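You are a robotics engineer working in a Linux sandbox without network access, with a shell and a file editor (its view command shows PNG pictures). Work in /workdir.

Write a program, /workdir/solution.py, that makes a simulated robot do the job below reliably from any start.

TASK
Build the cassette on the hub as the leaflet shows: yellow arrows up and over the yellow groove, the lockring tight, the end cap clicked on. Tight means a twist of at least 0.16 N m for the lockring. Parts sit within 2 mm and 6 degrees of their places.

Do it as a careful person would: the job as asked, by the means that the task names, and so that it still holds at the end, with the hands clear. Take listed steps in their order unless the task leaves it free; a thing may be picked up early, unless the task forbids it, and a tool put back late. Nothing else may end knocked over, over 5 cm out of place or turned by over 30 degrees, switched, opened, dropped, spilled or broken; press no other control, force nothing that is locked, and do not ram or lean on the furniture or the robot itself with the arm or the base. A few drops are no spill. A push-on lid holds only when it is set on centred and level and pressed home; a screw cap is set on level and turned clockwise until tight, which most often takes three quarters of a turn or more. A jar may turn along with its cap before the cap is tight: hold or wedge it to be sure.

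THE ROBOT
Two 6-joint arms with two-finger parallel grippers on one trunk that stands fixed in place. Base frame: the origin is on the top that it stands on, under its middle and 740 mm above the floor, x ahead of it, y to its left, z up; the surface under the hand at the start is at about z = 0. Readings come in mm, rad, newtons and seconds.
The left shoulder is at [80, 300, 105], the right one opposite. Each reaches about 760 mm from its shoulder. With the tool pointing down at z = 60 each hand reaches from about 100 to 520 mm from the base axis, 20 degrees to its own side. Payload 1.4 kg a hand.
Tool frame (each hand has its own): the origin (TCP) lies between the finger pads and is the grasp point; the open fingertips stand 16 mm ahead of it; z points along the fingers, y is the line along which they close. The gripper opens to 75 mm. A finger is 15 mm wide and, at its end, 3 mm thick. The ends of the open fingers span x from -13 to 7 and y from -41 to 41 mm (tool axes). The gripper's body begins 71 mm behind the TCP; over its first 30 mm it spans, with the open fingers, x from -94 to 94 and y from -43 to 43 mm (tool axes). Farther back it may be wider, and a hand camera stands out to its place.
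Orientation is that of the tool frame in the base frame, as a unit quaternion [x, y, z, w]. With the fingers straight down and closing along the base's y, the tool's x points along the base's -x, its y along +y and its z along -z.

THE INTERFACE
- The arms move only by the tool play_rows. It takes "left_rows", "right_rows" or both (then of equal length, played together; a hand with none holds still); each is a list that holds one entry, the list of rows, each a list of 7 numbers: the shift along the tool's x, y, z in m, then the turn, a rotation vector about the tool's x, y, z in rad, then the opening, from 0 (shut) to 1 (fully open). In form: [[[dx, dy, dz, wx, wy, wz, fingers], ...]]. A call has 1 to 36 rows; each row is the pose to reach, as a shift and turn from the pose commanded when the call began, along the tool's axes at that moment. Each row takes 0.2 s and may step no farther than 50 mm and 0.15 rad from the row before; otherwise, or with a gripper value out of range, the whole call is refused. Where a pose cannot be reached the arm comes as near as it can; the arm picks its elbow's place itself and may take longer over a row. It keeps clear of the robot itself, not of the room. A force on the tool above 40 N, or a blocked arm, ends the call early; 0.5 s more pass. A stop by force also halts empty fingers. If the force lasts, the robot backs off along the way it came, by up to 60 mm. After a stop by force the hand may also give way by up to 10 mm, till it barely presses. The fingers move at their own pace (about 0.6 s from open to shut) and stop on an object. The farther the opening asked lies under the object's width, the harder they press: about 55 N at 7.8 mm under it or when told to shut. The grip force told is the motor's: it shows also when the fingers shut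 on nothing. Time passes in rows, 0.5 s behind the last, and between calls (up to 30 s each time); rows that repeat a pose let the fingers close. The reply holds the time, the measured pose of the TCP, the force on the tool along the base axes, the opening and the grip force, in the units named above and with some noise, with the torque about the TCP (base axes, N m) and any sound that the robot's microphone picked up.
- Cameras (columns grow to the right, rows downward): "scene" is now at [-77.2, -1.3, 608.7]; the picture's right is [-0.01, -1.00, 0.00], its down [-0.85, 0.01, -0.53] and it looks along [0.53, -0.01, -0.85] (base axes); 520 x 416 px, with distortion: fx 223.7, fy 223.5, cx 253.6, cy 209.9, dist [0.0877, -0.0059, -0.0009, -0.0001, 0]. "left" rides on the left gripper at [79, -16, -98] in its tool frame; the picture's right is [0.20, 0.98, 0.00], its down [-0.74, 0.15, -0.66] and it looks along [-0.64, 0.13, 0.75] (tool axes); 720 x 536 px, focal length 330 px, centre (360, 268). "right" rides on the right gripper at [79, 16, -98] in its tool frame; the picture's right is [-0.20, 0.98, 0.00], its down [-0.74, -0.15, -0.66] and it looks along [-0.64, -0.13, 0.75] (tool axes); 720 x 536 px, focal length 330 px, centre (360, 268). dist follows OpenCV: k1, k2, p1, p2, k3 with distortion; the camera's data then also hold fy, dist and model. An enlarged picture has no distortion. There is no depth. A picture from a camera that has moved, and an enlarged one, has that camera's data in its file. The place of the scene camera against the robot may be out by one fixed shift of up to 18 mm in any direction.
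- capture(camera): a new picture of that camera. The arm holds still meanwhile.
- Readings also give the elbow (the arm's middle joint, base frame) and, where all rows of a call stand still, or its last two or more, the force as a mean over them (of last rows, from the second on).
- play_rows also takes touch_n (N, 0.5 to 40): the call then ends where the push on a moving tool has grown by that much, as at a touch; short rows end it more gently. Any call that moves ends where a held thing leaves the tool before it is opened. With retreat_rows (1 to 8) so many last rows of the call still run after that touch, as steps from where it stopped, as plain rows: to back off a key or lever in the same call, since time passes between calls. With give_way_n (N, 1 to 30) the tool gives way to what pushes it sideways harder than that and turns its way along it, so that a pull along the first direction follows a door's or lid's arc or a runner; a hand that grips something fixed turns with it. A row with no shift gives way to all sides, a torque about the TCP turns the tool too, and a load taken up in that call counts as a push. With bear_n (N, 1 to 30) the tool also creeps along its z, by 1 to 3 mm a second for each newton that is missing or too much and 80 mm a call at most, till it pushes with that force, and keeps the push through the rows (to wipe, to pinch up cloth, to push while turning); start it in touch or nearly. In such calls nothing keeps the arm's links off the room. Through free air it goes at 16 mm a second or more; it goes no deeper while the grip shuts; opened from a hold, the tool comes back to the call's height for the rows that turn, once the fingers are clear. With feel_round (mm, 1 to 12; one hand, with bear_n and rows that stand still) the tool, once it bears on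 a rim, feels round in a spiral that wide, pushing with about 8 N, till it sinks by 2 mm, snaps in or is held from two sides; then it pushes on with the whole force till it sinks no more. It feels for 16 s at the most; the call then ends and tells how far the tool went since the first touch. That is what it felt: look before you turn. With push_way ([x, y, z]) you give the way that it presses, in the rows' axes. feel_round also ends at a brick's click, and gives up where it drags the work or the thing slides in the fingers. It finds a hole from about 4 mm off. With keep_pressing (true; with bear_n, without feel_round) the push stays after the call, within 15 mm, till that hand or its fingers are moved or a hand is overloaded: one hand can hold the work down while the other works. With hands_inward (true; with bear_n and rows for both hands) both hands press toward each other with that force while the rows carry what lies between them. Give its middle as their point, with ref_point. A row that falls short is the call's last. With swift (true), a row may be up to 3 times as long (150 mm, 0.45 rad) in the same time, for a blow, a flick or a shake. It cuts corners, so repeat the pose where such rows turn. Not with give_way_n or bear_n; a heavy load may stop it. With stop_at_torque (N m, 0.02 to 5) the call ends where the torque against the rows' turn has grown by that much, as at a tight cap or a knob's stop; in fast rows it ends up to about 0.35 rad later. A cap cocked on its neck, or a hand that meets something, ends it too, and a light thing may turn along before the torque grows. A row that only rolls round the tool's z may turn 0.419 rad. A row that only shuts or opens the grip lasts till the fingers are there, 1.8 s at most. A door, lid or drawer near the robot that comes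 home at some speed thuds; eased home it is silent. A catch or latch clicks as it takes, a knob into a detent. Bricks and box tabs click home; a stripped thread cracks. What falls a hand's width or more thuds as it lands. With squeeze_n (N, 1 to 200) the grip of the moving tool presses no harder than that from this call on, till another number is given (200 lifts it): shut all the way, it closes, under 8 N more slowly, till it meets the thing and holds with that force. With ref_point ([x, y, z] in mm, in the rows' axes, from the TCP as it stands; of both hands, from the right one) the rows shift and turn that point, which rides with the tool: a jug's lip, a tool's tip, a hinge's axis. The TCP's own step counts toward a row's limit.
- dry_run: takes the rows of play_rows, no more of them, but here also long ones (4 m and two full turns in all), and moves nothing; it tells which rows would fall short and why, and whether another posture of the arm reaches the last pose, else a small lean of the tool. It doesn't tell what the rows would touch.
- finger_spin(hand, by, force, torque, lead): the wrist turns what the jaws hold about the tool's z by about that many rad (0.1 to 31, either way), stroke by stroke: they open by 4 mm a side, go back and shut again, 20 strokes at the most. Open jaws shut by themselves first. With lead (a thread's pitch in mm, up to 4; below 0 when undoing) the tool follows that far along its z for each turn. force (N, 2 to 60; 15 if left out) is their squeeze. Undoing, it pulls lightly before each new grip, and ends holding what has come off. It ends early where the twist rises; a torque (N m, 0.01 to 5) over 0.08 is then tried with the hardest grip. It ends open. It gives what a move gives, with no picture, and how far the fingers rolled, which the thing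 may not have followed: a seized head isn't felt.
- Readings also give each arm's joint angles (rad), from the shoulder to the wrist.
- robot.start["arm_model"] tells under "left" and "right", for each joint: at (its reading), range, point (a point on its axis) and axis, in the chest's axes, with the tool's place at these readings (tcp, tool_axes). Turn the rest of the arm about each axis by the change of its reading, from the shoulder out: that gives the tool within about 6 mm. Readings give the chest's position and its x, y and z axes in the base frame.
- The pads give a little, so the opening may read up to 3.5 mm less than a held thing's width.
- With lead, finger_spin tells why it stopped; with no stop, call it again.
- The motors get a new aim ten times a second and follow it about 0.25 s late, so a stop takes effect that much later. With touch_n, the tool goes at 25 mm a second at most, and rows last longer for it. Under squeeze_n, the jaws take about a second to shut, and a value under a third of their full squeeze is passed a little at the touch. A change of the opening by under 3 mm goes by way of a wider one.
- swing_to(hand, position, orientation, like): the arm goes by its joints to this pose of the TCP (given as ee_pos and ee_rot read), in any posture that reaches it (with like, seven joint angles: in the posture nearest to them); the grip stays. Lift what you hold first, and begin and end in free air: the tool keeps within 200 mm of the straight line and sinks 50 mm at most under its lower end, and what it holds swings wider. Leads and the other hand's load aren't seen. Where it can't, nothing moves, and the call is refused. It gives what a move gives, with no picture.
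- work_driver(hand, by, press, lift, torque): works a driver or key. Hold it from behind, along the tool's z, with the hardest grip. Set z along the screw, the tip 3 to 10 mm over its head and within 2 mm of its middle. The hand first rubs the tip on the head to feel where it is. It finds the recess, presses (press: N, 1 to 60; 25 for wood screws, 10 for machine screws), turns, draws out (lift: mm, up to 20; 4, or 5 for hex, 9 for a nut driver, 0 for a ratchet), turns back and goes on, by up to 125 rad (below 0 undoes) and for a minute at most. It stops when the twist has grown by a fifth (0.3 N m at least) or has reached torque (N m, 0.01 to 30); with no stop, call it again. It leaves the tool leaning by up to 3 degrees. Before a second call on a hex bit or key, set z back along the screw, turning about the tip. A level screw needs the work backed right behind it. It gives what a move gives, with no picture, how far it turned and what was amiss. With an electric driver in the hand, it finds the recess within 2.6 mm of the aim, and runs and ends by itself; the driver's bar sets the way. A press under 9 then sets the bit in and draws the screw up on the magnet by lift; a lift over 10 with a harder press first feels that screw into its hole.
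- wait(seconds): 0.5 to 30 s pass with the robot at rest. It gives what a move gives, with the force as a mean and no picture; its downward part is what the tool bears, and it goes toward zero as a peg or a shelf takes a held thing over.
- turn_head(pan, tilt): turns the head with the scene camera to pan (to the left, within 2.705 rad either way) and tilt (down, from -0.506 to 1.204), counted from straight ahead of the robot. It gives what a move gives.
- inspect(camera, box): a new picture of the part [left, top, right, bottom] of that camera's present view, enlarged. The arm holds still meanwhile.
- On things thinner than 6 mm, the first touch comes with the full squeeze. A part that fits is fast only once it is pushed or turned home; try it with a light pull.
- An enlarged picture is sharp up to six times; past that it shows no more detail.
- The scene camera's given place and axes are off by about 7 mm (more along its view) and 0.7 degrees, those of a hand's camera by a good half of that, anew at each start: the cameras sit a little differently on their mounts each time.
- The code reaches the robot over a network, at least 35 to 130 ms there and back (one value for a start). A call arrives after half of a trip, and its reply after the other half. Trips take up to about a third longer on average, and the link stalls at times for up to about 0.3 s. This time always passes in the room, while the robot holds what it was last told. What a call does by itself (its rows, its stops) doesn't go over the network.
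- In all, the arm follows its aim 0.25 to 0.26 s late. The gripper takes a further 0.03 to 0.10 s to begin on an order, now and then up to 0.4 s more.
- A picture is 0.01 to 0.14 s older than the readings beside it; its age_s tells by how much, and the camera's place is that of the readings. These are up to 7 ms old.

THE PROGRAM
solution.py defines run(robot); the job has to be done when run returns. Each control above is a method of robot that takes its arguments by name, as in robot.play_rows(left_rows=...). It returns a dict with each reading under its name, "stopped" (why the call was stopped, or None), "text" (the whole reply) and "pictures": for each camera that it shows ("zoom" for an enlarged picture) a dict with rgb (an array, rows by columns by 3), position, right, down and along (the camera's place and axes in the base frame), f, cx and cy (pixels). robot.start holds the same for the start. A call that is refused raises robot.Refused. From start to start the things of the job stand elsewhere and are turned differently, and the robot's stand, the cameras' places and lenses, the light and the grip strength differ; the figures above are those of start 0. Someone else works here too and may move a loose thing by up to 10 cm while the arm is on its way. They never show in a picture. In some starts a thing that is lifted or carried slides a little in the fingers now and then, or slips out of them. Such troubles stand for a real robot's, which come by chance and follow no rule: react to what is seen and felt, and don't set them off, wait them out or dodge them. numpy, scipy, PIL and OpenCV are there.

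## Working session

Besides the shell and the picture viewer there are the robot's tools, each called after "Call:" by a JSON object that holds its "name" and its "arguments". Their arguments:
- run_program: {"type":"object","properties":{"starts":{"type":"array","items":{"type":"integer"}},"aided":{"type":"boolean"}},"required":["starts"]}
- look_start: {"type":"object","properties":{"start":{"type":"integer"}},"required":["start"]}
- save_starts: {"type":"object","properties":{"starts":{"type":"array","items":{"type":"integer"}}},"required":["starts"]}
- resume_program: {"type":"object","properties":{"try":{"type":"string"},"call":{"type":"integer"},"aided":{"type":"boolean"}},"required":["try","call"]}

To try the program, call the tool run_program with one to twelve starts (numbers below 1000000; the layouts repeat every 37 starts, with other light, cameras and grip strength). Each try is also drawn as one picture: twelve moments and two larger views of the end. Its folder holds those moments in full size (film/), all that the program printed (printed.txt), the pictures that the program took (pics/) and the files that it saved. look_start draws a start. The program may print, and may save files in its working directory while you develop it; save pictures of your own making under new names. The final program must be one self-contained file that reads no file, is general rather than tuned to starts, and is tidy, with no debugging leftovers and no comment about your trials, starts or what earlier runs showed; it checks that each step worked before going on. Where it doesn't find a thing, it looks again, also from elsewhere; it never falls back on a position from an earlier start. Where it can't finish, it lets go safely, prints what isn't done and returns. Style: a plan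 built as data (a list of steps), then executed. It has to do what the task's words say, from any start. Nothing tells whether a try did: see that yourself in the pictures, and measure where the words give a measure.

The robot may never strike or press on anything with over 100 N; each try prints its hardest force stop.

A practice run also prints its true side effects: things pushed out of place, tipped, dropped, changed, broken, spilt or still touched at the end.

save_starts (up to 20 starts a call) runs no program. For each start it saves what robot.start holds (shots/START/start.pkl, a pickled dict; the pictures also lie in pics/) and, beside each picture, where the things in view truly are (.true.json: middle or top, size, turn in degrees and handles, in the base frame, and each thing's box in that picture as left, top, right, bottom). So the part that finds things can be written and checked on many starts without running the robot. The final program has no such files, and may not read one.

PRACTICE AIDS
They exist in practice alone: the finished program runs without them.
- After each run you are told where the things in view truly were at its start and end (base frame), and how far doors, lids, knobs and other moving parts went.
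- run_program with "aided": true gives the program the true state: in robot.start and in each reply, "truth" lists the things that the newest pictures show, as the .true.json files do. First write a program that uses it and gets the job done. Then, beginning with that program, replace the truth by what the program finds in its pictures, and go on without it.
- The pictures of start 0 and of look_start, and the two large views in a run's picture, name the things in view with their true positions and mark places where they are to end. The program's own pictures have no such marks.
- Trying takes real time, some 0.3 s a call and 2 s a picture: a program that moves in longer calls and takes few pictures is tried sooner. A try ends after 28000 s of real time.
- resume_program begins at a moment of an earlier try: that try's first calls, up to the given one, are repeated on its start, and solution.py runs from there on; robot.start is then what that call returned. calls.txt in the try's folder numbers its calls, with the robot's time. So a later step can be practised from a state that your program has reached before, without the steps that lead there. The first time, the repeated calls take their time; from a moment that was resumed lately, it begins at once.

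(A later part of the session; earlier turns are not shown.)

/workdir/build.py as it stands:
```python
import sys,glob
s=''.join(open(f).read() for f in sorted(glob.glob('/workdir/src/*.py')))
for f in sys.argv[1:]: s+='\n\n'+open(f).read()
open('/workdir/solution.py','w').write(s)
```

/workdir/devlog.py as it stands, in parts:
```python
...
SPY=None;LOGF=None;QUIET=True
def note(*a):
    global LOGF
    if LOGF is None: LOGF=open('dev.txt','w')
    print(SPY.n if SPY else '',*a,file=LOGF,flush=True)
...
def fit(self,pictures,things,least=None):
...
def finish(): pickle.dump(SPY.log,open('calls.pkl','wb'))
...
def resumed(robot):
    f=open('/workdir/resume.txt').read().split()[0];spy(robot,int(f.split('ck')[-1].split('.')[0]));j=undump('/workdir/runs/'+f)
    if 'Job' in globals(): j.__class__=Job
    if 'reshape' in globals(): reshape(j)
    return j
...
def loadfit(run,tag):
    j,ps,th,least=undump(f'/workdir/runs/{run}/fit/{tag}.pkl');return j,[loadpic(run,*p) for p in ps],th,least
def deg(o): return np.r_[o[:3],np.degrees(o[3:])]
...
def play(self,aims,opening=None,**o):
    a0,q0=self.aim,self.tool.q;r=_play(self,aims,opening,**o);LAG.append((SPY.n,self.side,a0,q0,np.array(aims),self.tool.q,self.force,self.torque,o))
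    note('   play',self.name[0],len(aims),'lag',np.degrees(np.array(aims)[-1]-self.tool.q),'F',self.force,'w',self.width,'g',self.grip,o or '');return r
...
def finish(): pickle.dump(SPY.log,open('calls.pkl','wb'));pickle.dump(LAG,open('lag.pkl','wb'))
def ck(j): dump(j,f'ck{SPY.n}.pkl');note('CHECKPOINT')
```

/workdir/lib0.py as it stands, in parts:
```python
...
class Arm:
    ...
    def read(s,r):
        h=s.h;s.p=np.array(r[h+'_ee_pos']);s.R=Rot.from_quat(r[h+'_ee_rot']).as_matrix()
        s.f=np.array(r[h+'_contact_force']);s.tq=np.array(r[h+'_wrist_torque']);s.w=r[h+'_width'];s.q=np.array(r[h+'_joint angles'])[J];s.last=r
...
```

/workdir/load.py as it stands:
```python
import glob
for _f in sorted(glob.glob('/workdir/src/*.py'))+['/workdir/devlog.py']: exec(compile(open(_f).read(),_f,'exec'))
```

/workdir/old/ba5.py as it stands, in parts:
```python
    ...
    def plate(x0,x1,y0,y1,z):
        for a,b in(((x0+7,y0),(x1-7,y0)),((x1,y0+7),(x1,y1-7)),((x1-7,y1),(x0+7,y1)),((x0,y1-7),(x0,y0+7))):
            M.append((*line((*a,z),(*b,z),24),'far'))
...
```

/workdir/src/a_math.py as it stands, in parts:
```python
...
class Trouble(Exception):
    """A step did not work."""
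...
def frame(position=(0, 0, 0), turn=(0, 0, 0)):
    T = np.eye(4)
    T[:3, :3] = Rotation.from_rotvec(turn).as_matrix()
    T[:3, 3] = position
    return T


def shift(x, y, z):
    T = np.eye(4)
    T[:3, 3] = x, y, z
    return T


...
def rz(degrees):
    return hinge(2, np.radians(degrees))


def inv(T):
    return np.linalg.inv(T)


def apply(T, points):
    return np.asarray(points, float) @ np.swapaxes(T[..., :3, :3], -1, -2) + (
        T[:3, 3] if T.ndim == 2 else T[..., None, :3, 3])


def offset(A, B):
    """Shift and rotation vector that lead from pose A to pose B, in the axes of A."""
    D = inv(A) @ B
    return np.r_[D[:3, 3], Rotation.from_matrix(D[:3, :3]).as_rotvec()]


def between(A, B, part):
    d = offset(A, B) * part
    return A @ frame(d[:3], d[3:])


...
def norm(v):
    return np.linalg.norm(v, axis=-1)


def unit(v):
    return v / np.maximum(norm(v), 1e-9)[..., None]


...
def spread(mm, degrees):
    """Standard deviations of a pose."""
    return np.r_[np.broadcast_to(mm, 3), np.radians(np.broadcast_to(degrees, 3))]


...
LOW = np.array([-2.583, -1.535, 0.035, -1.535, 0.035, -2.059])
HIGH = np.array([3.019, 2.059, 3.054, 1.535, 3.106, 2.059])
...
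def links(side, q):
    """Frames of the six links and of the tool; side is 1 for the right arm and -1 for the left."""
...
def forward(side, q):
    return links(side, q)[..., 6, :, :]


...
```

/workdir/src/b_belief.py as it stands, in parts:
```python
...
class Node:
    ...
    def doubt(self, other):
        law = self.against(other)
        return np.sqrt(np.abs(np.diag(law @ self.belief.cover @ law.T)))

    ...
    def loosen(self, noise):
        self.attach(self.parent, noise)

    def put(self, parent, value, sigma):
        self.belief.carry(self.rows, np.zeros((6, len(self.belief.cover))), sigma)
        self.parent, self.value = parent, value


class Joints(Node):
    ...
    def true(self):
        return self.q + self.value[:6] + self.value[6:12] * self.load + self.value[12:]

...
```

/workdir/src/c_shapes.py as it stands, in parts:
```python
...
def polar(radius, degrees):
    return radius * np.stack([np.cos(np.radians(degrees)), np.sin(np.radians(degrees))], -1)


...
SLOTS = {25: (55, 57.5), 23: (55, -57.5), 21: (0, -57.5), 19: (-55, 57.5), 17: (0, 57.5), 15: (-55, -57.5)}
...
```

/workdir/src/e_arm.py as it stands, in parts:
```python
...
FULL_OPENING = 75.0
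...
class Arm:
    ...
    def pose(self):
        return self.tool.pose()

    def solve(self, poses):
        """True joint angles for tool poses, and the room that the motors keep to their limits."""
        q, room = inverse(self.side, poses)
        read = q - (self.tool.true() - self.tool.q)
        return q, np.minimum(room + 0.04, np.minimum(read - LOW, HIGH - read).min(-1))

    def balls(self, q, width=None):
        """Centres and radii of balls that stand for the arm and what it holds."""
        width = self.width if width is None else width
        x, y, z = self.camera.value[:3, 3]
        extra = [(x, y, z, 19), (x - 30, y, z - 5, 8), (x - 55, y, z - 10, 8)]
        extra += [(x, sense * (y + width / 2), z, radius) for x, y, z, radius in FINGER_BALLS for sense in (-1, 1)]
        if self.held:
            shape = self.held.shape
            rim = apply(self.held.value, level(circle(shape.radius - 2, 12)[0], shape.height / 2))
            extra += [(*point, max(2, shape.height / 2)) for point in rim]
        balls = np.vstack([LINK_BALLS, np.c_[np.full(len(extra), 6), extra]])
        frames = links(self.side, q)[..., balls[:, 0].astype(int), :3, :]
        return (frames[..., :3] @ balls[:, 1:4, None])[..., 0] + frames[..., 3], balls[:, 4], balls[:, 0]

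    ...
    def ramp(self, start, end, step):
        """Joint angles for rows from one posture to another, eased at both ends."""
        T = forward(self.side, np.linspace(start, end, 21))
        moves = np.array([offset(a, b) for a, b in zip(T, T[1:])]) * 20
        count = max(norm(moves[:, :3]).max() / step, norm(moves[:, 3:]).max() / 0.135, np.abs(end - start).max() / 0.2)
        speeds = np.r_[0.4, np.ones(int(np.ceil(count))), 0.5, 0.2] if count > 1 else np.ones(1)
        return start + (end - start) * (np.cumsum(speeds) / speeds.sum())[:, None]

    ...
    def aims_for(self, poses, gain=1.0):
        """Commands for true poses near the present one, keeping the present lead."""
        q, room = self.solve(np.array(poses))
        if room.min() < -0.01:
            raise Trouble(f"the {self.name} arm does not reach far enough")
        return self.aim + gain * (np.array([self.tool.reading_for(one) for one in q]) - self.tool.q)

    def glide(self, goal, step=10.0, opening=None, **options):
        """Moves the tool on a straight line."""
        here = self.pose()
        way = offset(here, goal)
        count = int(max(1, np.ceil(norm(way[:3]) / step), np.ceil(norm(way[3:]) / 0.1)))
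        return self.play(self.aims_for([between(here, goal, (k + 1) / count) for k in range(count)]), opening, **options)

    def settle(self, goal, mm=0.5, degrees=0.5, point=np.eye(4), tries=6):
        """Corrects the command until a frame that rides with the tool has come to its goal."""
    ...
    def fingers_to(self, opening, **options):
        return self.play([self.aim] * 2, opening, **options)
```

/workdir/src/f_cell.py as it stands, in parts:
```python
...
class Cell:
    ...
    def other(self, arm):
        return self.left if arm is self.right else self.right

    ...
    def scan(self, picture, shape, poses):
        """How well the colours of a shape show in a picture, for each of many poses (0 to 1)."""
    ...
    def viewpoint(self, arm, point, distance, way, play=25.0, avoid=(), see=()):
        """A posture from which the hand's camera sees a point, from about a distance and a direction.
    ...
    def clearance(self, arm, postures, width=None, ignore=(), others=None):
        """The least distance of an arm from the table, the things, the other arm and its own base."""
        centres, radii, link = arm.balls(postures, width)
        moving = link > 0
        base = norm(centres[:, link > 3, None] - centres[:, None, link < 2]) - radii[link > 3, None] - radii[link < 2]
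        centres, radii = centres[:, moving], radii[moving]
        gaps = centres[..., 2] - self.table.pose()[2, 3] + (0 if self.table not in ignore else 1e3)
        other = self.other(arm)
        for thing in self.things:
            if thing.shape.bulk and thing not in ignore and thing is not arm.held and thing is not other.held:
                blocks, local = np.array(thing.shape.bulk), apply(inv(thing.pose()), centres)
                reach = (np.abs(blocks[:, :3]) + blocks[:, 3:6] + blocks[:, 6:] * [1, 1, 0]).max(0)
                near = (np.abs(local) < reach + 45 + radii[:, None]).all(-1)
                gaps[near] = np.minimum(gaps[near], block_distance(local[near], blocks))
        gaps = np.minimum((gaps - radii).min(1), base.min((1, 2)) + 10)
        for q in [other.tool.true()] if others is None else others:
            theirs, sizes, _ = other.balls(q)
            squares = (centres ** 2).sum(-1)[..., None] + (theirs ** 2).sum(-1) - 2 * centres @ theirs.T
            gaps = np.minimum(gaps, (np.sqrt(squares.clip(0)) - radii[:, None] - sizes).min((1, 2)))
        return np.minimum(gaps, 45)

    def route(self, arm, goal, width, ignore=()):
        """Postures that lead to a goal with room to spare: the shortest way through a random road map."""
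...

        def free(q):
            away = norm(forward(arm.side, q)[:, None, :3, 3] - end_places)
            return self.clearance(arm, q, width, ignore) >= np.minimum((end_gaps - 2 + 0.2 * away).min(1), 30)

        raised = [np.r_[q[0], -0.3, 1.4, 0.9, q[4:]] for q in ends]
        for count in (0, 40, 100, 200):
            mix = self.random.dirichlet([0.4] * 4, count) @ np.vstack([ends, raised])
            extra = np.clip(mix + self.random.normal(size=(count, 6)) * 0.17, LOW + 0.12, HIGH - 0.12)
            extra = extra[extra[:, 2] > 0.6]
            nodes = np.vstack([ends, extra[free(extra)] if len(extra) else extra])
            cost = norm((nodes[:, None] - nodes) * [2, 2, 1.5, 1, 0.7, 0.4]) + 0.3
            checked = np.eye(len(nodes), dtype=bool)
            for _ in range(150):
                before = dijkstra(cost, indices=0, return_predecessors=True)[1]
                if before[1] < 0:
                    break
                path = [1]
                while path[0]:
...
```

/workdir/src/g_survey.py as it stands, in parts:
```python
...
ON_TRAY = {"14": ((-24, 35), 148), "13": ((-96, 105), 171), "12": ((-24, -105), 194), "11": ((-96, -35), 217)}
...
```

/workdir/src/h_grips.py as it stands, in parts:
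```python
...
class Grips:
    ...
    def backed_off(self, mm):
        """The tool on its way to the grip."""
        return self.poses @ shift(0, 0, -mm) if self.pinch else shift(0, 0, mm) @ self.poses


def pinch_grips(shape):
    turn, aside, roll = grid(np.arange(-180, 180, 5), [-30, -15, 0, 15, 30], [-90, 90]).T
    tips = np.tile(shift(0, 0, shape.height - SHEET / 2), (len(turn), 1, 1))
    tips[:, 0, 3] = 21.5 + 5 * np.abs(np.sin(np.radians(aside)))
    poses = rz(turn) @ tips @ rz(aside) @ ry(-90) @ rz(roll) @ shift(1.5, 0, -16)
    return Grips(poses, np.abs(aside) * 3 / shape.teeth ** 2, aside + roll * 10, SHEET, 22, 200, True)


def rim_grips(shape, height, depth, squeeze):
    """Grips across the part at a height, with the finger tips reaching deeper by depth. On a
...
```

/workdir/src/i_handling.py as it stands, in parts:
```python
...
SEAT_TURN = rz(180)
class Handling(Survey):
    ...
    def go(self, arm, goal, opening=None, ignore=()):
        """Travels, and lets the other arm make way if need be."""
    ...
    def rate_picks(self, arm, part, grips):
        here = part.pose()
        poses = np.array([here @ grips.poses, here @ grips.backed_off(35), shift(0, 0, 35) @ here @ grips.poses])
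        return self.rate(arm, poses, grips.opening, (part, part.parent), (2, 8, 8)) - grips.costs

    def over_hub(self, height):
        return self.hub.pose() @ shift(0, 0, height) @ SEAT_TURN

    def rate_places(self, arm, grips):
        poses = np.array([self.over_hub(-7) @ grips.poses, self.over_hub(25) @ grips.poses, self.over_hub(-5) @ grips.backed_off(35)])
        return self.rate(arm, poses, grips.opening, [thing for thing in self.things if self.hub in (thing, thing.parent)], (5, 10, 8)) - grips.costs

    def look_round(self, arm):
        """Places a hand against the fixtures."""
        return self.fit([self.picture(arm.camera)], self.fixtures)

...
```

View /workdir/pics/m.png

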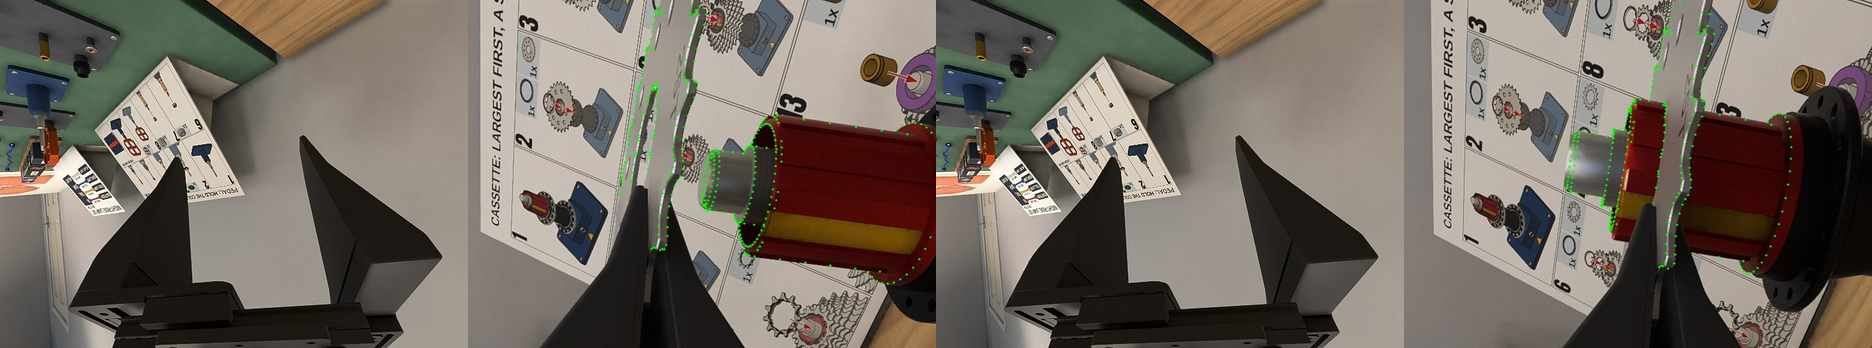

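View /workdir/pics/m2.png

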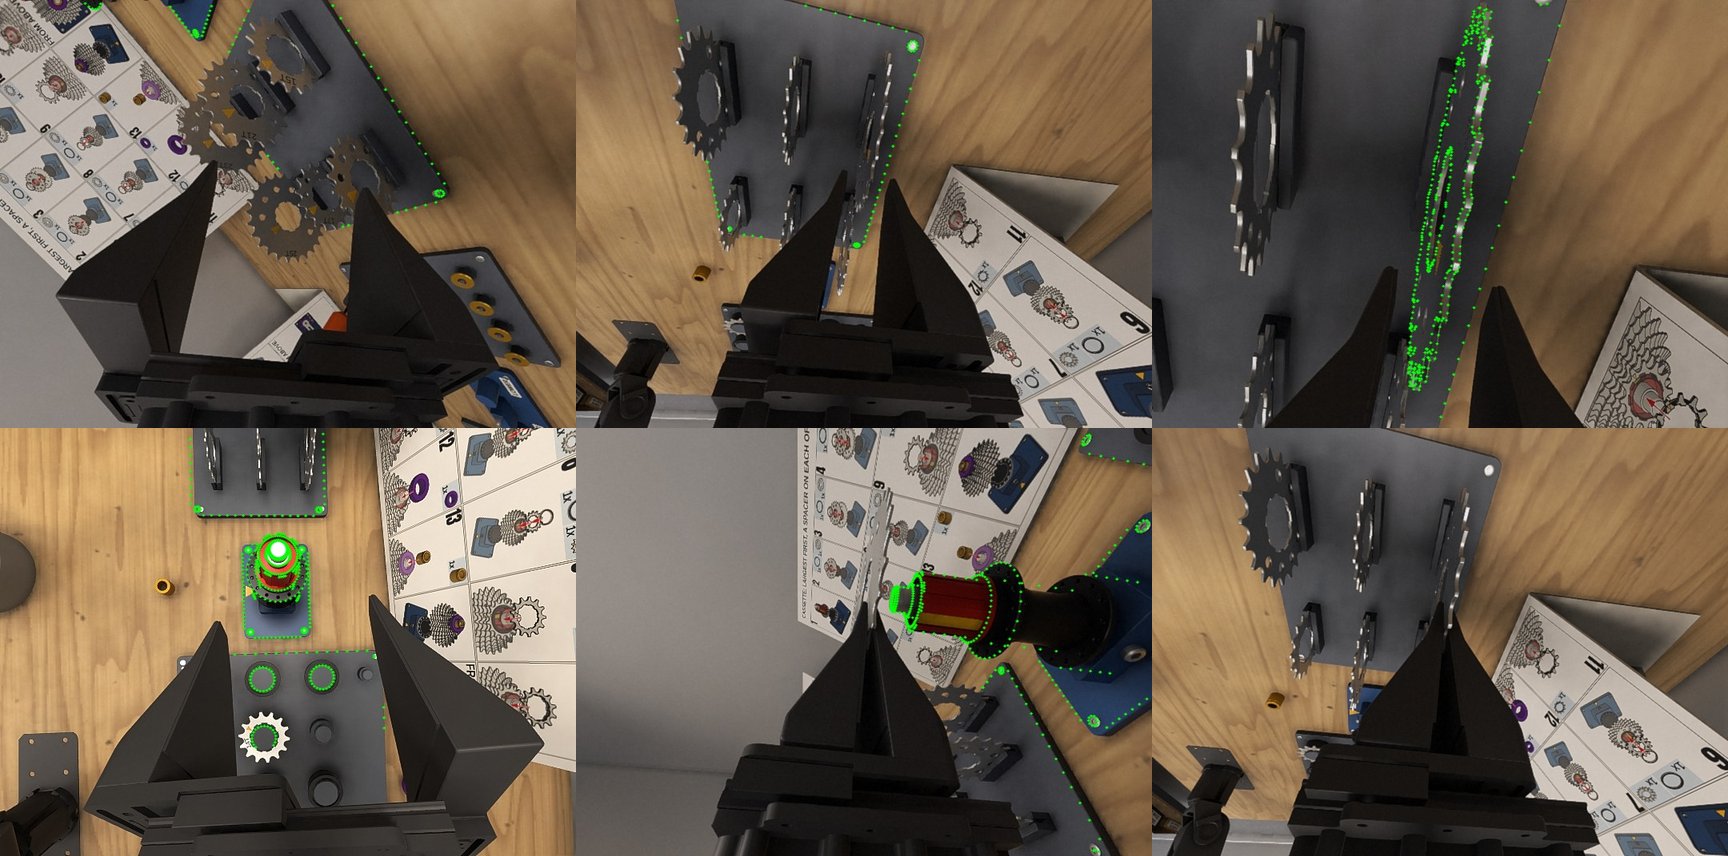

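```bash
cd /workdir && cat > t.py <<'E'
exec(open('load.py').read())
L=pickle.load(open('runs/016_start0/lag.pkl','rb'))
for n,s,a0,q0,aims,q,F,T,o in L:
    if n>48 and s<0: print(n,'daim',np.degrees(aims[-1]-a0),'dq',np.degrees(q-q0),'lag',np.degrees(aims[-1]-q),'T',T)
print(np.degrees(q))
C=pickle.load(open('runs/016_start0/calls.pkl','rb'))
print([c[3]['text'] for c in C if c[0]==75][0])
E
python t.py
```

```text
49 daim [-0.17  0.72  2.58 -3.15 -0.34 -0.17] dq [-0.11  0.68  1.99 -2.42  0.01  0.21] lag [ 0.05  0.16  0.41 -0.51 -0.1  -0.32] T [0.04 0.02 0.03]
50 daim [-0.04  0.03  0.38 -0.47 -0.22 -0.25] dq [-0.07 -0.02  0.45 -0.51 -0.31 -0.56] lag [ 0.08  0.2   0.34 -0.47 -0.02 -0.01] T [0.01 0.01 0.01]
52 daim [-0.08  0.44  4.27 -4.62 -0.01  0.27] dq [-0.01  0.55  4.03 -4.58 -0.    0.16] lag [ 0.    0.09  0.58 -0.51 -0.03  0.1 ] T [0.05 0.06 0.04]
53 daim [-0.05 -0.07  0.16 -0.02 -0.    0.07] dq [-0.03 -0.03  0.02  0.01  0.   -0.03] lag [-0.02  0.05  0.71 -0.55 -0.03  0.21] T [ 0.01 -0.02 -0.01]
54 daim [-0.03 -0.05  0.14 -0.03 -0.    0.09] dq [ 0.03  0.05  0.34 -0.14  0.01  0.18] lag [-0.08 -0.05  0.51 -0.44 -0.04  0.11] T [ 0.   -0.01 -0.02]
55 daim [-0.05 -0.08 -0.08  0.06 -0.01 -0.03] dq [0. 0. 0. 0. 0. 0.] lag [-0.12 -0.13  0.44 -0.38 -0.05  0.09] T [-0.01  0.02 -0.04]
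56 daim [-0.05 -0.08 -0.08  0.06 -0.01 -0.03] dq [ 0.12 -0.04 -0.01 -0.01  0.1  -0.04] lag [-0.29 -0.18  0.37 -0.31 -0.16  0.1 ] T [-0.06  0.09  0.02]
57 daim [-0.12 -0.06 -0.07  0.07 -0.07 -0.  ] dq [-0.25 -0.06  0.09 -0.12 -0.06  0.  ] lag [-0.17 -0.18  0.21 -0.13 -0.18  0.1 ] T [-0.03 -0.03  0.02]
58 daim [ 0.04 -0.02 -0.13  0.14 -0.04 -0.  ] dq [ 0.04  0.06 -0.1   0.04 -0.    0.04] lag [-0.17 -0.26  0.19 -0.02 -0.21  0.05] T [0.02 0.01 0.01]
59 daim [0. 0. 0. 0. 0. 0.] dq [ 0.02  0.05 -0.09  0.03 -0.    0.34] lag [-0.19 -0.32  0.27 -0.04 -0.21 -0.29] T [0.   0.07 0.  ]
60 daim [ 0.04 -0.11 -7.82  7.97  0.01 -0.03] dq [ 0.19 -0.16 -7.23  7.55 -0.3  -0.07] lag [-0.33 -0.27 -0.32  0.37  0.1  -0.25] T [-0.05  0.08 -0.04]
66 daim [  55.86   -6.59   58.98 -140.82   72.03  163.93] dq [  55.37   -6.79   58.76 -140.15   71.64  162.84] lag [ 0.19 -0.14 -0.07 -0.35  0.43  0.71] T [ 0.05  0.06 -0.05]
70 daim [ 0.56  4.73  2.1  -7.24  0.62  2.55] dq [ 0.33  4.49  1.96 -6.39  0.47  2.76] lag [ 0.43  0.1   0.06 -1.2   0.58  0.49] T [0.04 0.04 0.  ]
73 daim [ 0.15  0.85  0.17 -1.37  0.03 -0.18] dq [ 0.31  0.42  0.08 -0.48  0.19  0.13] lag [ 0.27  0.53  0.15 -2.09  0.41  0.17] T [ 0.04  0.06 -0.01]
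74 daim [-0.05  0.58  0.11 -1.06 -0.1  -0.27] dq [-0.14  0.5   0.04 -0.87 -0.14 -0.2 ] lag [ 0.36  0.61  0.22 -2.28  0.45  0.1 ] T [-0.06  0.02  0.01]
75 daim [ 0.04  0.26  0.09 -0.49 -0.01 -0.14] dq [ 0.18  0.21  0.14 -0.35  0.06  0.01] lag [ 0.22  0.66  0.17 -2.42  0.38 -0.05] T [ 0.05  0.08 -0.04]
78 daim [-0.1   0.12 -0.03 -0.47 -0.09 -0.18] dq [ 0.11  1.19  0.1  -2.7   0.19 -0.93] lag [ 0.02 -0.41  0.03 -0.19  0.09  0.7 ] T [-0.05  0.01 -0.04]
79 daim [-0.18 -0.65 -0.1   1.3  -0.21  0.36] dq [-0.18 -0.49  0.04  1.71 -0.2   0.72] lag [ 0.01 -0.57 -0.1  -0.59  0.08  0.33] T [0.   0.03 0.03]
80 daim [-0.06 -0.33 -0.12  0.2  -0.08 -0.11] dq [-0.16 -0.56  0.04  0.5  -0.16 -0.02] lag [ 0.11 -0.34 -0.27 -0.9   0.16  0.24] T [-0.11 -0.03  0.  ]
83 daim [ 0.12 -0.02 -0.1  -0.17 -0.03 -0.15] dq [ 0.08  0.06 -0.1  -0.88  0.32 -0.3 ] lag [ 0.15 -0.42 -0.26 -0.18 -0.19  0.39] T [0.   0.07 0.08]
84 daim [ 0.06 -0.06 -0.03  0.41 -0.24  0.03] dq [ 0.23 -0.61 -0.04  2.18 -0.37  0.97] lag [-0.02  0.13 -0.25 -1.94 -0.06 -0.55] T [-0.02  0.04  0.  ]
85 daim [-0.11  0.34 -0.01 -0.99  0.   -0.63] dq [-0.17  0.32  0.14 -2.33 -0.14 -1.75] lag [ 0.04  0.16 -0.4  -0.61  0.08  0.57] T [-0.04  0.02  0.04]
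88 daim [ 0.14  0.92  0.07 -0.23  0.23  0.79] dq [ 0.13  1.46 -0.04 -1.28  0.07  0.31] lag [ 0.05 -0.38 -0.29  0.44  0.24  1.05] T [ 0.03  0.09 -0.06]
91 daim [0.03 0.24 0.25 0.24 0.09 0.52] dq [-0.17  0.31 -0.03  0.17 -0.01  0.6 ] lag [ 0.26 -0.46 -0.02  0.51  0.34  0.97] T [0.1  0.03 0.09]
94 daim [ 0.15  0.73  0.4  -0.91  0.05 -0.1 ] dq [ 0.34  0.73  0.48 -0.87  0.22  0.09] lag [ 0.07 -0.46 -0.1   0.47  0.17  0.77] T [ 0.06  0.06 -0.07]
97 daim [-0.3   0.75  0.04 -0.59 -0.16  0.02] dq [-0.21  0.41  0.12  0.41 -0.22  0.3 ] lag [-0.02 -0.12 -0.17 -0.52  0.23  0.49] T [0.03 0.06 0.03]
[ 70.97  17.47 147.09 -71.39 158.12  93.94]
clock: 126.7
left_ee_pos: [320.8, -32.2, 143.0]
left_ee_rot: [0.499, -0.509, 0.512, -0.478]
left_contact_force: [-0.5, 0.2, -0.9]
left_wrist_torque: [0.05, 0.08, -0.04]
left_width: 1.1
left_gripper_force: 54.7
left_joint angles: [1.241, 0.255, 0.0, 2.553, -1.19, 2.768, 1.641]
left_elbow: [88.0, 218.1, 360.1]
right_ee_pos: [424.2, -545.1, 248.7]
right_ee_rot: [0.266, 0.881, -0.11, 0.377]
right_contact_force: [0.3, -0.4, -0.5]
right_wrist_torque: [0.02, 0.02, 0.0]
right_width: 75.0
right_gripper_force: 0.0
right_joint angles: [-0.597, 0.14, 0.0, 1.347, 0.848, 1.557, -0.005]
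right_elbow: [106.9, -332.0, 365.8]
left joints allow a turn about the tool's z of: [3.665, -0.349]
chest position: [-0.2, -0.0, 105.1]
chest axes: [[1.0, 0.0, 0.0], [0.0, 1.0, 0.0], [0.0, 0.0, 1.0]]
head pan, tilt: [-0.082, 0.883]
```

```bash
cd /workdir && cat > t.py <<'E'
exec(open('load.py').read())
L=pickle.load(open('runs/016_start0/lag.pkl','rb'))
def D(A,B): return np.r_[B[:3,3]-A[:3,3],np.degrees(Rotation.from_matrix(B[:3,:3]@A[:3,:3].T).as_rotvec())]
C={c[0]:c for c in pickle.load(open('runs/016_start0/calls.pkl','rb'))}
for n,s,a0,q0,aims,q,F,T,o in L:
    f=lambda q:forward(s,q)
    if n>65 and s<0: print(n,'daim',D(f(a0),f(aims[-1])),'dq',D(f(q0),f(q)),'read-aim',D(f(aims[-1]),f(q)),np.degrees(np.delete(C[n][3]['left_joint angles'],2)-q).round(1),C[n][3]['clock'])
E
python t.py
```

```text
66 daim [ -57.95 -280.46   38.   -119.69    2.04  125.45] dq [ -57.   -278.8    38.   -118.35    0.79  125.27] read-aim [ 0.69 -0.2  -3.08  1.24  0.18 -0.25] [-0.  -0.  -0.1  0.1 -0.  -0. ] 120.3
70 daim [ -3.49   1.56 -19.24  -2.92  -0.06   0.09] dq [ -2.2    2.   -19.3   -2.69   0.11   0.2 ] read-aim [ 1.98  0.23 -3.14  1.47  0.35 -0.16] [ 0.1  0.  -0.  -0.1  0.  -0.1] 123.2
73 daim [-0.82 -0.68 -2.48 -0.15 -0.12 -0.12] dq [-1.6  -0.9  -1.6  -0.12  0.   -0.11] read-aim [ 1.19  0.01 -2.26  1.51  0.47 -0.14] [ 0.   0.   0.  -0.2 -0.  -0.1] 125.1
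74 daim [ 0.22 -0.07 -1.42 -0.07 -0.13 -0.05] dq [ 0.8   0.   -1.   -0.12 -0.11  0.  ] read-aim [ 1.77  0.09 -1.84  1.46  0.48 -0.09] [ 0.  -0.1  0.   0.1  0.1  0.1] 125.9
75 daim [-0.29 -0.09 -0.78  0.   -0.05 -0.05] dq [-1.1  -0.3  -1.1  -0.   -0.   -0.12] read-aim [ 0.97 -0.13 -2.16  1.46  0.53 -0.16] [ 0.1 -0.  -0.1  0.1  0.2  0.1] 126.7
78 daim [ 0.54 -0.02  0.66 -0.18 -0.13  0.  ] dq [-0.3  -0.5  -0.8  -0.41 -0.51  0.07] read-aim [ 0.13 -0.61 -3.62  1.23  0.15 -0.08] [ 0.  -0.   0.   0.  -0.   0.1] 128.3
79 daim [ 0.83  0.34  1.08  0.17  0.2  -0.03] dq [ 0.7   0.8  -1.7   0.47  0.45 -0.01] read-aim [-0.   -0.15 -6.41  1.53  0.4  -0.07] [ 0.1 -0.2 -0.   0.4  0.1  0.2] 129.1
80 daim [ 0.37 -0.14  2.19 -0.13 -0.09 -0.02] dq [ 0.6  0.8  1.9 -0.   0.  -0. ] read-aim [ 0.23  0.79 -6.69  1.66  0.49 -0.05] [ 0.1 -0.1 -0.1  0.4  0.2  0.1] 129.9
83 daim [-0.59 -0.97  1.08 -0.12 -0.1  -0.15] dq [ 0.    0.1   2.7  -0.58 -0.33  0.24] read-aim [ 0.82  1.86 -5.07  1.21  0.26  0.34] [-0.  -0.1  0.   0.2 -0.1  0.1] 131.7
84 daim [-0.54 -1.03 -0.7   0.27  0.11 -0.3 ] dq [-1.8  -1.7  -1.7   0.47  0.55 -0.58] read-aim [-0.44  1.19 -6.06  1.41  0.7   0.05] [ 0.   0.2  0.1 -0.5 -0.  -0.2] 132.5
85 daim [ 0.72  0.21  0.31  0.02 -0.24  0.11] dq [ 0.8   0.5   2.9  -0.02 -0.69  0.01] read-aim [-0.36  1.48 -3.48  1.37  0.25 -0.04] [-0.   0.1 -0.1  0.2  0.   0.1] 133.3
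88 daim [-0.48 -0.36 -5.19 -0.07  0.28  0.09] dq [-0.3  -1.5  -5.3  -0.17  0.06 -0.06] read-aim [-0.18  0.33 -3.59  1.27  0.03 -0.19] [ 0.1  0.1 -0.  -0.1  0.2 -0.1] 135.9
91 daim [-0.35  0.86 -3.26  0.17  0.26  0.06] dq [ 1.1   0.5  -2.   -0.17  0.18  0.17] read-aim [ 1.26 -0.03 -2.33  0.93 -0.05 -0.09] [ 0.  -0.1  0.   0.2 -0.   0.1] 138.0
94 daim [-1.16  0.45 -4.24  0.32  0.07 -0.1 ] dq [-2.2   0.4  -4.6   0.23  0.11 -0.12] read-aim [ 0.23 -0.08 -2.69  0.84 -0.01 -0.11] [ 0.  -0.  -0.1  0.2  0.1  0. ] 140.2
97 daim [ 1.67  0.65 -3.35  0.16  0.07  0.14] dq [ 0.9   0.6  -4.4   0.58  0.33 -0.01] read-aim [-0.54 -0.13 -3.73  1.26  0.25 -0.26] [ 0.   0.  -0.1  0.1  0.1 -0. ] 142.4
```

```bash
cd /workdir && cat > t.py <<'E'
exec(open('load.py').read())
class Job(Handling): pass
j,ps,th,_=loadfit('016_start0','0064');L=j.left;p=j.parts['25']
q=L.solve(j.over_hub(32)@inv(p.value))[0]
print(j.clearance(L,q[None]),j.clearance(L,q[None],others=[]))
t=time.time()
try: print(np.degrees(j.route(L,q,2)))
except Trouble as e: print(e)
print(time.time()-t)
c,r,l=L.balls(q);c2,r2,_=j.right.balls(j.right.tool.true());d=norm(c[:,None]-c2)-r[:,None]-r2;i=np.unravel_index(d.argmin(),d.shape);print(d.min(),c[i[0]],r[i[0]],c2[i[1]],r2[i[1]])
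E
python t.py
```

```text
[21.92] [21.92]
[[ 27.69 -14.44  93.26  40.95 111.15 -37.93]
 [ 32.63 -16.96  99.33  33.47  91.34 -50.39]
 [ 73.12   2.1  133.42 -35.76 170.13  87.73]
 [ 72.67   8.7  144.2  -62.86 161.84  90.02]]
0.9017343521118164
31.811152642273953 [337.4  -79.63 175.16] 2.0 [318.23 -94.25 202.97] 3.0
```

```bash
cd /workdir && python - <<'E'
s=open('src/f_cell.py').read()
a=s.index('        def free(q):');b=s.index('            nodes = np.vstack([ends, extra')
s=s[:a]+'''        def free(q):
            away = norm(forward(arm.side, q)[:, None, :3, 3] - end_places)
            return self.clearance(arm, q, width, ignore) >= np.minimum((end_gaps - 2 + 0.006 * margin * away).min(1), margin)

        raised = np.array([np.r_[q[0], -0.3, 1.4, 0.9, q[4:]] for q in ends])
        exits, room = arm.solve(np.array([shift(0, 0, up) @ T @ shift(0, 0, -back) for T in forward(arm.side, ends)
                                          for up, back in ((50, 0), (110, 0), (0, 50), (60, 40))]))
        hints = np.vstack([ends, raised, exits[room > 0.05]])
        for count, margin in ((0, 30), (40, 30), (100, 25), (150, 20), (250, 14), (250, 10)):
            mix = self.random.dirichlet([1.6 / len(hints)] * len(hints), count) @ hints
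            extra = np.clip(mix + self.random.normal(size=(count, 6)) * 0.15, LOW + 0.12, HIGH - 0.12)
            extra = np.vstack([extra[extra[:, 2] > 0.6], hints[4:]])
'''+s[b:]
s=s.replace("base.min((1, 2)) + 10)","base.min((1, 2)) + 18)")
open('src/f_cell.py','w').write(s)

s=open('src/i_handling.py').read()
a=s.index('    def look_round');
s=s[:a]+'''    def choose(self, arm, part, grips):
        """The best grip for taking a part and the one for setting it on the hub, with their rating."""
        picks, places = self.rate_picks(arm, part, grips), self.rate_places(arm, grips)
        alike = np.eye(len(picks), dtype=bool) if part.shape.teeth else grips.styles[:, None] == grips.styles
        ratings = np.where(alike, np.minimum(picks[:, None], places) + 0.2 * (picks[:, None] + places), -np.inf)
        pick, place = np.unravel_index(ratings.argmax(), ratings.shape)
        return ratings.max(), grips[pick], grips[place]

    def look_round(self, arm):
        """Places a hand against the fixtures."""
        return self.fit([self.picture(arm.camera)], self.fixtures)

    def close_up(self, arm, part):
        return self.picture(arm.camera, apply(part.pose(), (0, 0, part.shape.height / 2)), part.shape.radius + 8)

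    def look_at(self, arm, part):
        return self.fit([self.close_up(arm, part)], [part, part.parent], {part: 0.3})

    def read_arrow(self, arm, part):
        """Finds how a sprocket is turned."""
        picture, turns = self.close_up(arm, part), np.arange(360.0)
        scores = self.scan(picture, part.shape, part.pose() @ rz(turns))
        x, y = polar(scores ** 4, turns).T.sum(1) if False else (polar(1, turns) * scores[:, None] ** 4).sum(0)
        if scores.max() < 0.5:
            return False
        part.value = part.value @ rz(np.degrees(np.arctan2(y, x)))
        return self.fit([picture], [part, part.parent], {part: 0.3}) and self.scan(picture, part.shape, part.pose()) > 0.5

    def take(self, arm, part, grip):
        self.go(arm, part.pose() @ grip.backed_off(32), grip.opening, (part,))
        self.look_round(arm)
        near = grip.backed_off(19 if grip.pinch else 10)
        if not self.look_at(arm, part):
            raise Trouble(f"the {part.name} is not where it was")
        arm.glide(part.pose() @ near, 6)
        self.look_at(arm, part)
        arm.settle(part.pose() @ near, 2, 1.5, tries=2)
        arm.glide(part.pose() @ grip.poses, 4)
        arm.settle(part.pose() @ grip.poses, 1.0, 1.0, tries=4)
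        arm.fingers_to(0, squeeze_n=grip.squeeze)
        self.clasp(arm, part, grip)
        arm.glide(shift(0, 0, 35) @ arm.pose(), 6)

    def clasp(self, arm, part, grip):
        """Lets a part ride with a hand, centred between its pads."""
        ideal, believed = inv(grip.poses), inv(arm.pose()) @ part.pose()
        turn = offset(ideal, believed)[3:] * ([0, 0, 1] if grip.pinch else [1, 1, 0])
        value = ideal @ frame(turn=turn)
        value[[0, 2], 3] = believed[[0, 2], 3]
        part.put(arm.tool, value, spread((1.2, 1.2, 0.5), (0.8, 0.8, 2)) if grip.pinch else spread(0.8, (2.5, 2.5, 2.5 * bool(part.shape.teeth))))
        arm.held = part
'''
s=s.replace("polar(scores ** 4, turns).T.sum(1) if False else ","")
open('src/i_handling.py','w').write(s)
E
cat > src/j_stacking.py <<'E'


# ------------------------------------------------------------------------------------ stacking

class Stacking(Handling):
    """Sets the sprockets and spacers on the splines."""

    def stack(self):
        return [part for part in self.parts.values() if part.parent is self.hub]

    def stack_top(self):
        return sum(part.shape.height for part in self.stack()) - 36.2

    def error(self, part, height=0.0):
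        """Shift (mm) and turn (degrees) of a part from its place at a height over the hub."""
        error = offset(self.over_hub(height), part.pose())
        return error[:3], np.degrees(error[3:]) * [1, 1, bool(part.shape.teeth)]

    def post_watch(self, arm, part):
        """Brings the free hand's camera to where it sees the work of the other hand."""
        watcher = self.other(arm)
        ways = arm.solve(np.array([self.over_hub(height) @ inv(part.value) for height in (40, 0, -20)]))[0]
        top = self.hub.pose()[:3, 3]
        own = unit(apply(forward(arm.side, ways[1]) @ arm.camera.value, (0, 0, 0)) - top)
        home = unit(links(watcher.side, watcher.tool.q)[0, :3, 3] - top)
        way = unit(np.r_[home[:2] - 0.5 * own[:2], 0]) * (0.45 if part.shape.radius > 31 else 0.8) + (0, 0, 1)
        self.go(watcher, self.viewpoint(watcher, top, 165, way, 15, ways), FULL_OPENING)
        self.look_round(watcher)

    def watch(self, arm, part, least=0.3):
        """Measures a part against the hub with both hands' cameras."""
        middle = (self.hub.pose()[:3, 3] + part.pose()[:3, 3]) / 2
        radius = min(part.shape.radius + 6, 40)
        return self.fit([self.picture(one.camera, middle, radius) for one in self.arms], [part, self.hub], {part: least})

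    def bring(self, arm, part):
        """Carries a part to just over the splines."""
        self.post_watch(arm, part)
        self.go(arm, self.over_hub(26) @ inv(part.value))
        self.look_round(arm)
        if not self.watch(arm, part):
            raise Trouble(f"the {part.name} is not seen in the hand")
        arm.glide(self.over_hub(18) @ inv(part.value), 5)
        arm.settle(self.over_hub(17), 2.5, 1.5, part.value, 2)
        arm.glide(self.over_hub(4.5) @ inv(part.value), 4)

    def engaged(self, part):
        move, turn = self.error(part)
        return move[2] + 0.3 * norm(turn[:2]) < -1.4

    def stir(self, arm, part, height, radius):
        """Lowers a part to a height in a small spiral."""
        start, count = part.pose(), 14 if radius else 5
        poses = []
        for k in range(1, count + 1):
            size = radius * np.sin(np.pi * (k / count) ** 1.5)
            wobble = shift(*polar(size, 72 * k), 0) @ rz(1.2 * size * np.sin(0.8 * k))
            poses.append(between(start, self.over_hub(height), min(k / 5, 1)) @ wobble @ inv(part.value))
        arm.play(arm.aims_for(poses))

    def thread(self, arm, part):
        for attempt in range(6):
            for _ in range(3):
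                part.loosen(spread(0.1, 0.2))
                self.watch(arm, part)
                move, turn = self.error(part, 3.5)
                if norm(move[:2]) < 0.7 and abs(move[2]) < 2.5 and norm(turn) < 1.2:
                    break
                arm.settle(self.over_hub(3.5), 0.6, 0.8, part.value, 2)
            hover = arm.aim
            self.stir(arm, part, -4, 0)
            part.loosen(spread(0.2, 0.8))
            self.watch(arm, part)
            if not self.engaged(part):
                self.stir(arm, part, -2, 1.5)
                part.loosen(spread(0.3, 1.0))
                self.watch(arm, part)
            if self.engaged(part):
                return
            arm.play(arm.ramp(arm.aim, hover, 3))
        raise Trouble(f"the {part.name} does not go on the splines")

    def let_down(self, arm, part, grip):
        """Slides a part down as far as the fingers can follow and lets it go."""
        seat = self.stack_top()
        heights = np.arange(min(self.error(part)[0][2], -2), seat, -1.0)
        if len(heights):
            q, room = arm.solve(np.array([self.over_hub(height) @ inv(part.value) for height in heights]))
            clear = (self.clearance(arm, q, grip.width + 6, (self.hub, self.stand)) > 1.5) & (room > 0.03)
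            count = np.argmin(np.r_[clear, False])
            if count > 1:
                arm.glide(self.over_hub(heights[count - 1]) @ inv(part.value), 3)
        away = arm.pose() @ inv(grip.poses) @ grip.backed_off(36)
        arm.fingers_to(grip.width + (6 if grip.pinch else 12))
        arm.held = None
        part.put(self.hub, shift(0, 0, seat) @ SEAT_TURN, spread((0.2, 0.2, 1.0), (1, 1, 1.2 * bool(part.shape.teeth))))
        arm.glide(away, 6)
        self.watch(arm, part)
E
python - <<'E'
s=open('/workdir/src/e_arm.py').read()
s=s.replace('''        if self.held:
            shape''','''        if self.held and loaded:
            shape''').replace("def balls(self, q, width=None):","def balls(self, q, width=None, loaded=True):")
open('/workdir/src/e_arm.py','w').write(s)
s=open('/workdir/src/f_cell.py').read()
s=s.replace("centres, radii, link = arm.balls(postures, width)","centres, radii, link = arm.balls(postures, width, arm.held not in ignore)")
open('/workdir/src/f_cell.py','w').write(s)
s=open('/workdir/src/j_stacking.py').read()
s=s.replace("(self.hub, self.stand))","(part, self.hub, self.stand))")
open('/workdir/src/j_stacking.py','w').write(s)
E
cat >> devlog.py <<'E'
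_watch=Stacking.watch
def watch(self,arm,part,*a,**k):
    b=np.r_[self.error(part)];g=part.value;ok=_watch(self,arm,part,*a,**k)
    note('WATCH',part.name,b,'->',np.r_[self.error(part)],'sd',deg(part.doubt(self.hub)),'dG',deg(offset(g,part.value)));return ok
Stacking.watch=watch
E
cat > x4.py <<'E'
ORDER='25 s1 23 s2 21 s3 19 s4 17 s5 15 s6 14 s7 13 12 11'.split()
class Job(Stacking): pass
def run(robot):
    j=resumed(robot);L=j.left;R=j.right
    try:
        if not j.stack():
          for arm,plate,way,keys in((L,j.rack,(-1,0,.9),SLOTS),(R,j.tray,(-.4,0,1),ON_TRAY)):
            j.go(arm,j.viewpoint(arm,apply(plate.pose(),(0,0,50) if arm is L else (-60,0,25)),280,way,15))
            j.look_round(arm)
            for k in keys: note('arrow',k,j.read_arrow(arm,j.parts[str(k)]),deg(offset(np.eye(4),j.parts[str(k)].value)))
        for k in ORDER:
            p=j.parts[k]
            if p in j.stack(): continue
            note('=====',k,SPY.log[-1][3].get('clock') if SPY.log else '');ck(j)
            g=pinch_grips(p.shape) if p.shape.radius>31 else rim_grips(p.shape,p.shape.height-.8,2.8 if k=='11' else 4,25)
            (r,pick,place),arm=max(((j.choose(a,p,g),a) for a in j.arms),key=lambda c:c[0][0]+.2*c[1].side)
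            note(arm.name,r,pick.styles)
            j.take(arm,p,pick);p.value=p.value@pick.poses@inv(place.poses)
            j.bring(arm,p);ck(j);j.thread(arm,p);j.let_down(arm,p,place);note('SEAT',j.stack_top()-p.shape.height)
        ck(j)
    except Trouble as e: print(e);note('TROUBLE',e)
    finally: finish()
E
python build.py devlog.py x4.py
```

```text
(no output)
```

Call:
{"name": "resume_program", "arguments": {"try": "014_start0", "call": 37}}

```text
start 0: the program ran to its end; ended at 148 s after 62 calls; force stops 0; side effects: cs spacer is still touched; picture: runs/017_start0/film.png
truly, at the start (base frame, mm): twenty-five tooth sprocket middle [387.0, 243.0, 61.0], turned 90.0 degrees; cassette spacer middle [256.0, -210.0, 25.0], turned -90.0 degrees; twenty-three tooth sprocket middle [388.0, 128.0, 57.0], turned 90.0 degrees; cassette spacer middle [256.0, -350.0, 25.0], turned -90.0 degrees; twenty-one tooth sprocket middle [333.0, 128.0, 53.0], turned 90.0 degrees; cassette spacer middle [328.0, -140.0, 25.0], turned -90.0 degrees; nineteen tooth sprocket middle [278.0, 243.0, 49.0], turned 90.0 degrees; cassette spacer middle [328.0, -280.0, 25.0], turned -90.0 degrees; seventeen tooth sprocket middle [333.0, 243.0, 44.0], turned 90.0 degrees; cassette spacer middle [400.0, -140.0, 25.0], turned -90.0 degrees; fifteen tooth sprocket middle [278.0, 128.0, 40.0], turned 90.0 degrees; cassette spacer middle [400.0, -280.0, 25.0], turned -90.0 degrees; fourteen tooth sprocket middle [328.0, -210.0, 25.0], turned -122.0 degrees; cassette spacer middle [400.0, -350.0, 25.0], turned -90.0 degrees; thirteen tooth sprocket middle [256.0, -140.0, 25.0], turned -99.0 degrees; twelve tooth sprocket middle [328.0, -350.0, 26.0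], turned -76.0 degrees
truly, at the end (base frame, mm): twenty-five tooth sprocket middle [348.0, -30.0, 107.0], turned -90.0 degrees; cassette spacer middle [256.0, -210.0, 25.0], turned -90.0 degrees; twenty-three tooth sprocket middle [388.0, 128.0, 57.0], turned 90.0 degrees; cassette spacer middle [256.0, -350.0, 25.0], turned -90.0 degrees; twenty-one tooth sprocket middle [333.0, 128.0, 53.0], turned 90.0 degrees; cassette spacer middle [326.0, -140.0, 58.0], turned -90.0 degrees; nineteen tooth sprocket middle [278.0, 243.0, 49.0], turned 90.0 degrees; cassette spacer middle [328.0, -280.0, 25.0], turned -90.0 degrees; seventeen tooth sprocket middle [333.0, 243.0, 44.0], turned 90.0 degrees; cassette spacer middle [400.0, -140.0, 25.0], turned -90.0 degrees; fifteen tooth sprocket middle [278.0, 128.0, 40.0], turned 90.0 degrees; cassette spacer middle [400.0, -280.0, 25.0], turned -90.0 degrees; fourteen tooth sprocket middle [328.0, -210.0, 25.0], turned -122.0 degrees; cassette spacer middle [400.0, -350.0, 25.0], turned -90.0 degrees; thirteen tooth sprocket middle [256.0, -140.0, 25.0], turned -99.0 degrees; twelve tooth sprocket middle [328.0, -350.0, 26.0], turned -76.0 degrees
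the left camera finds no free view
```

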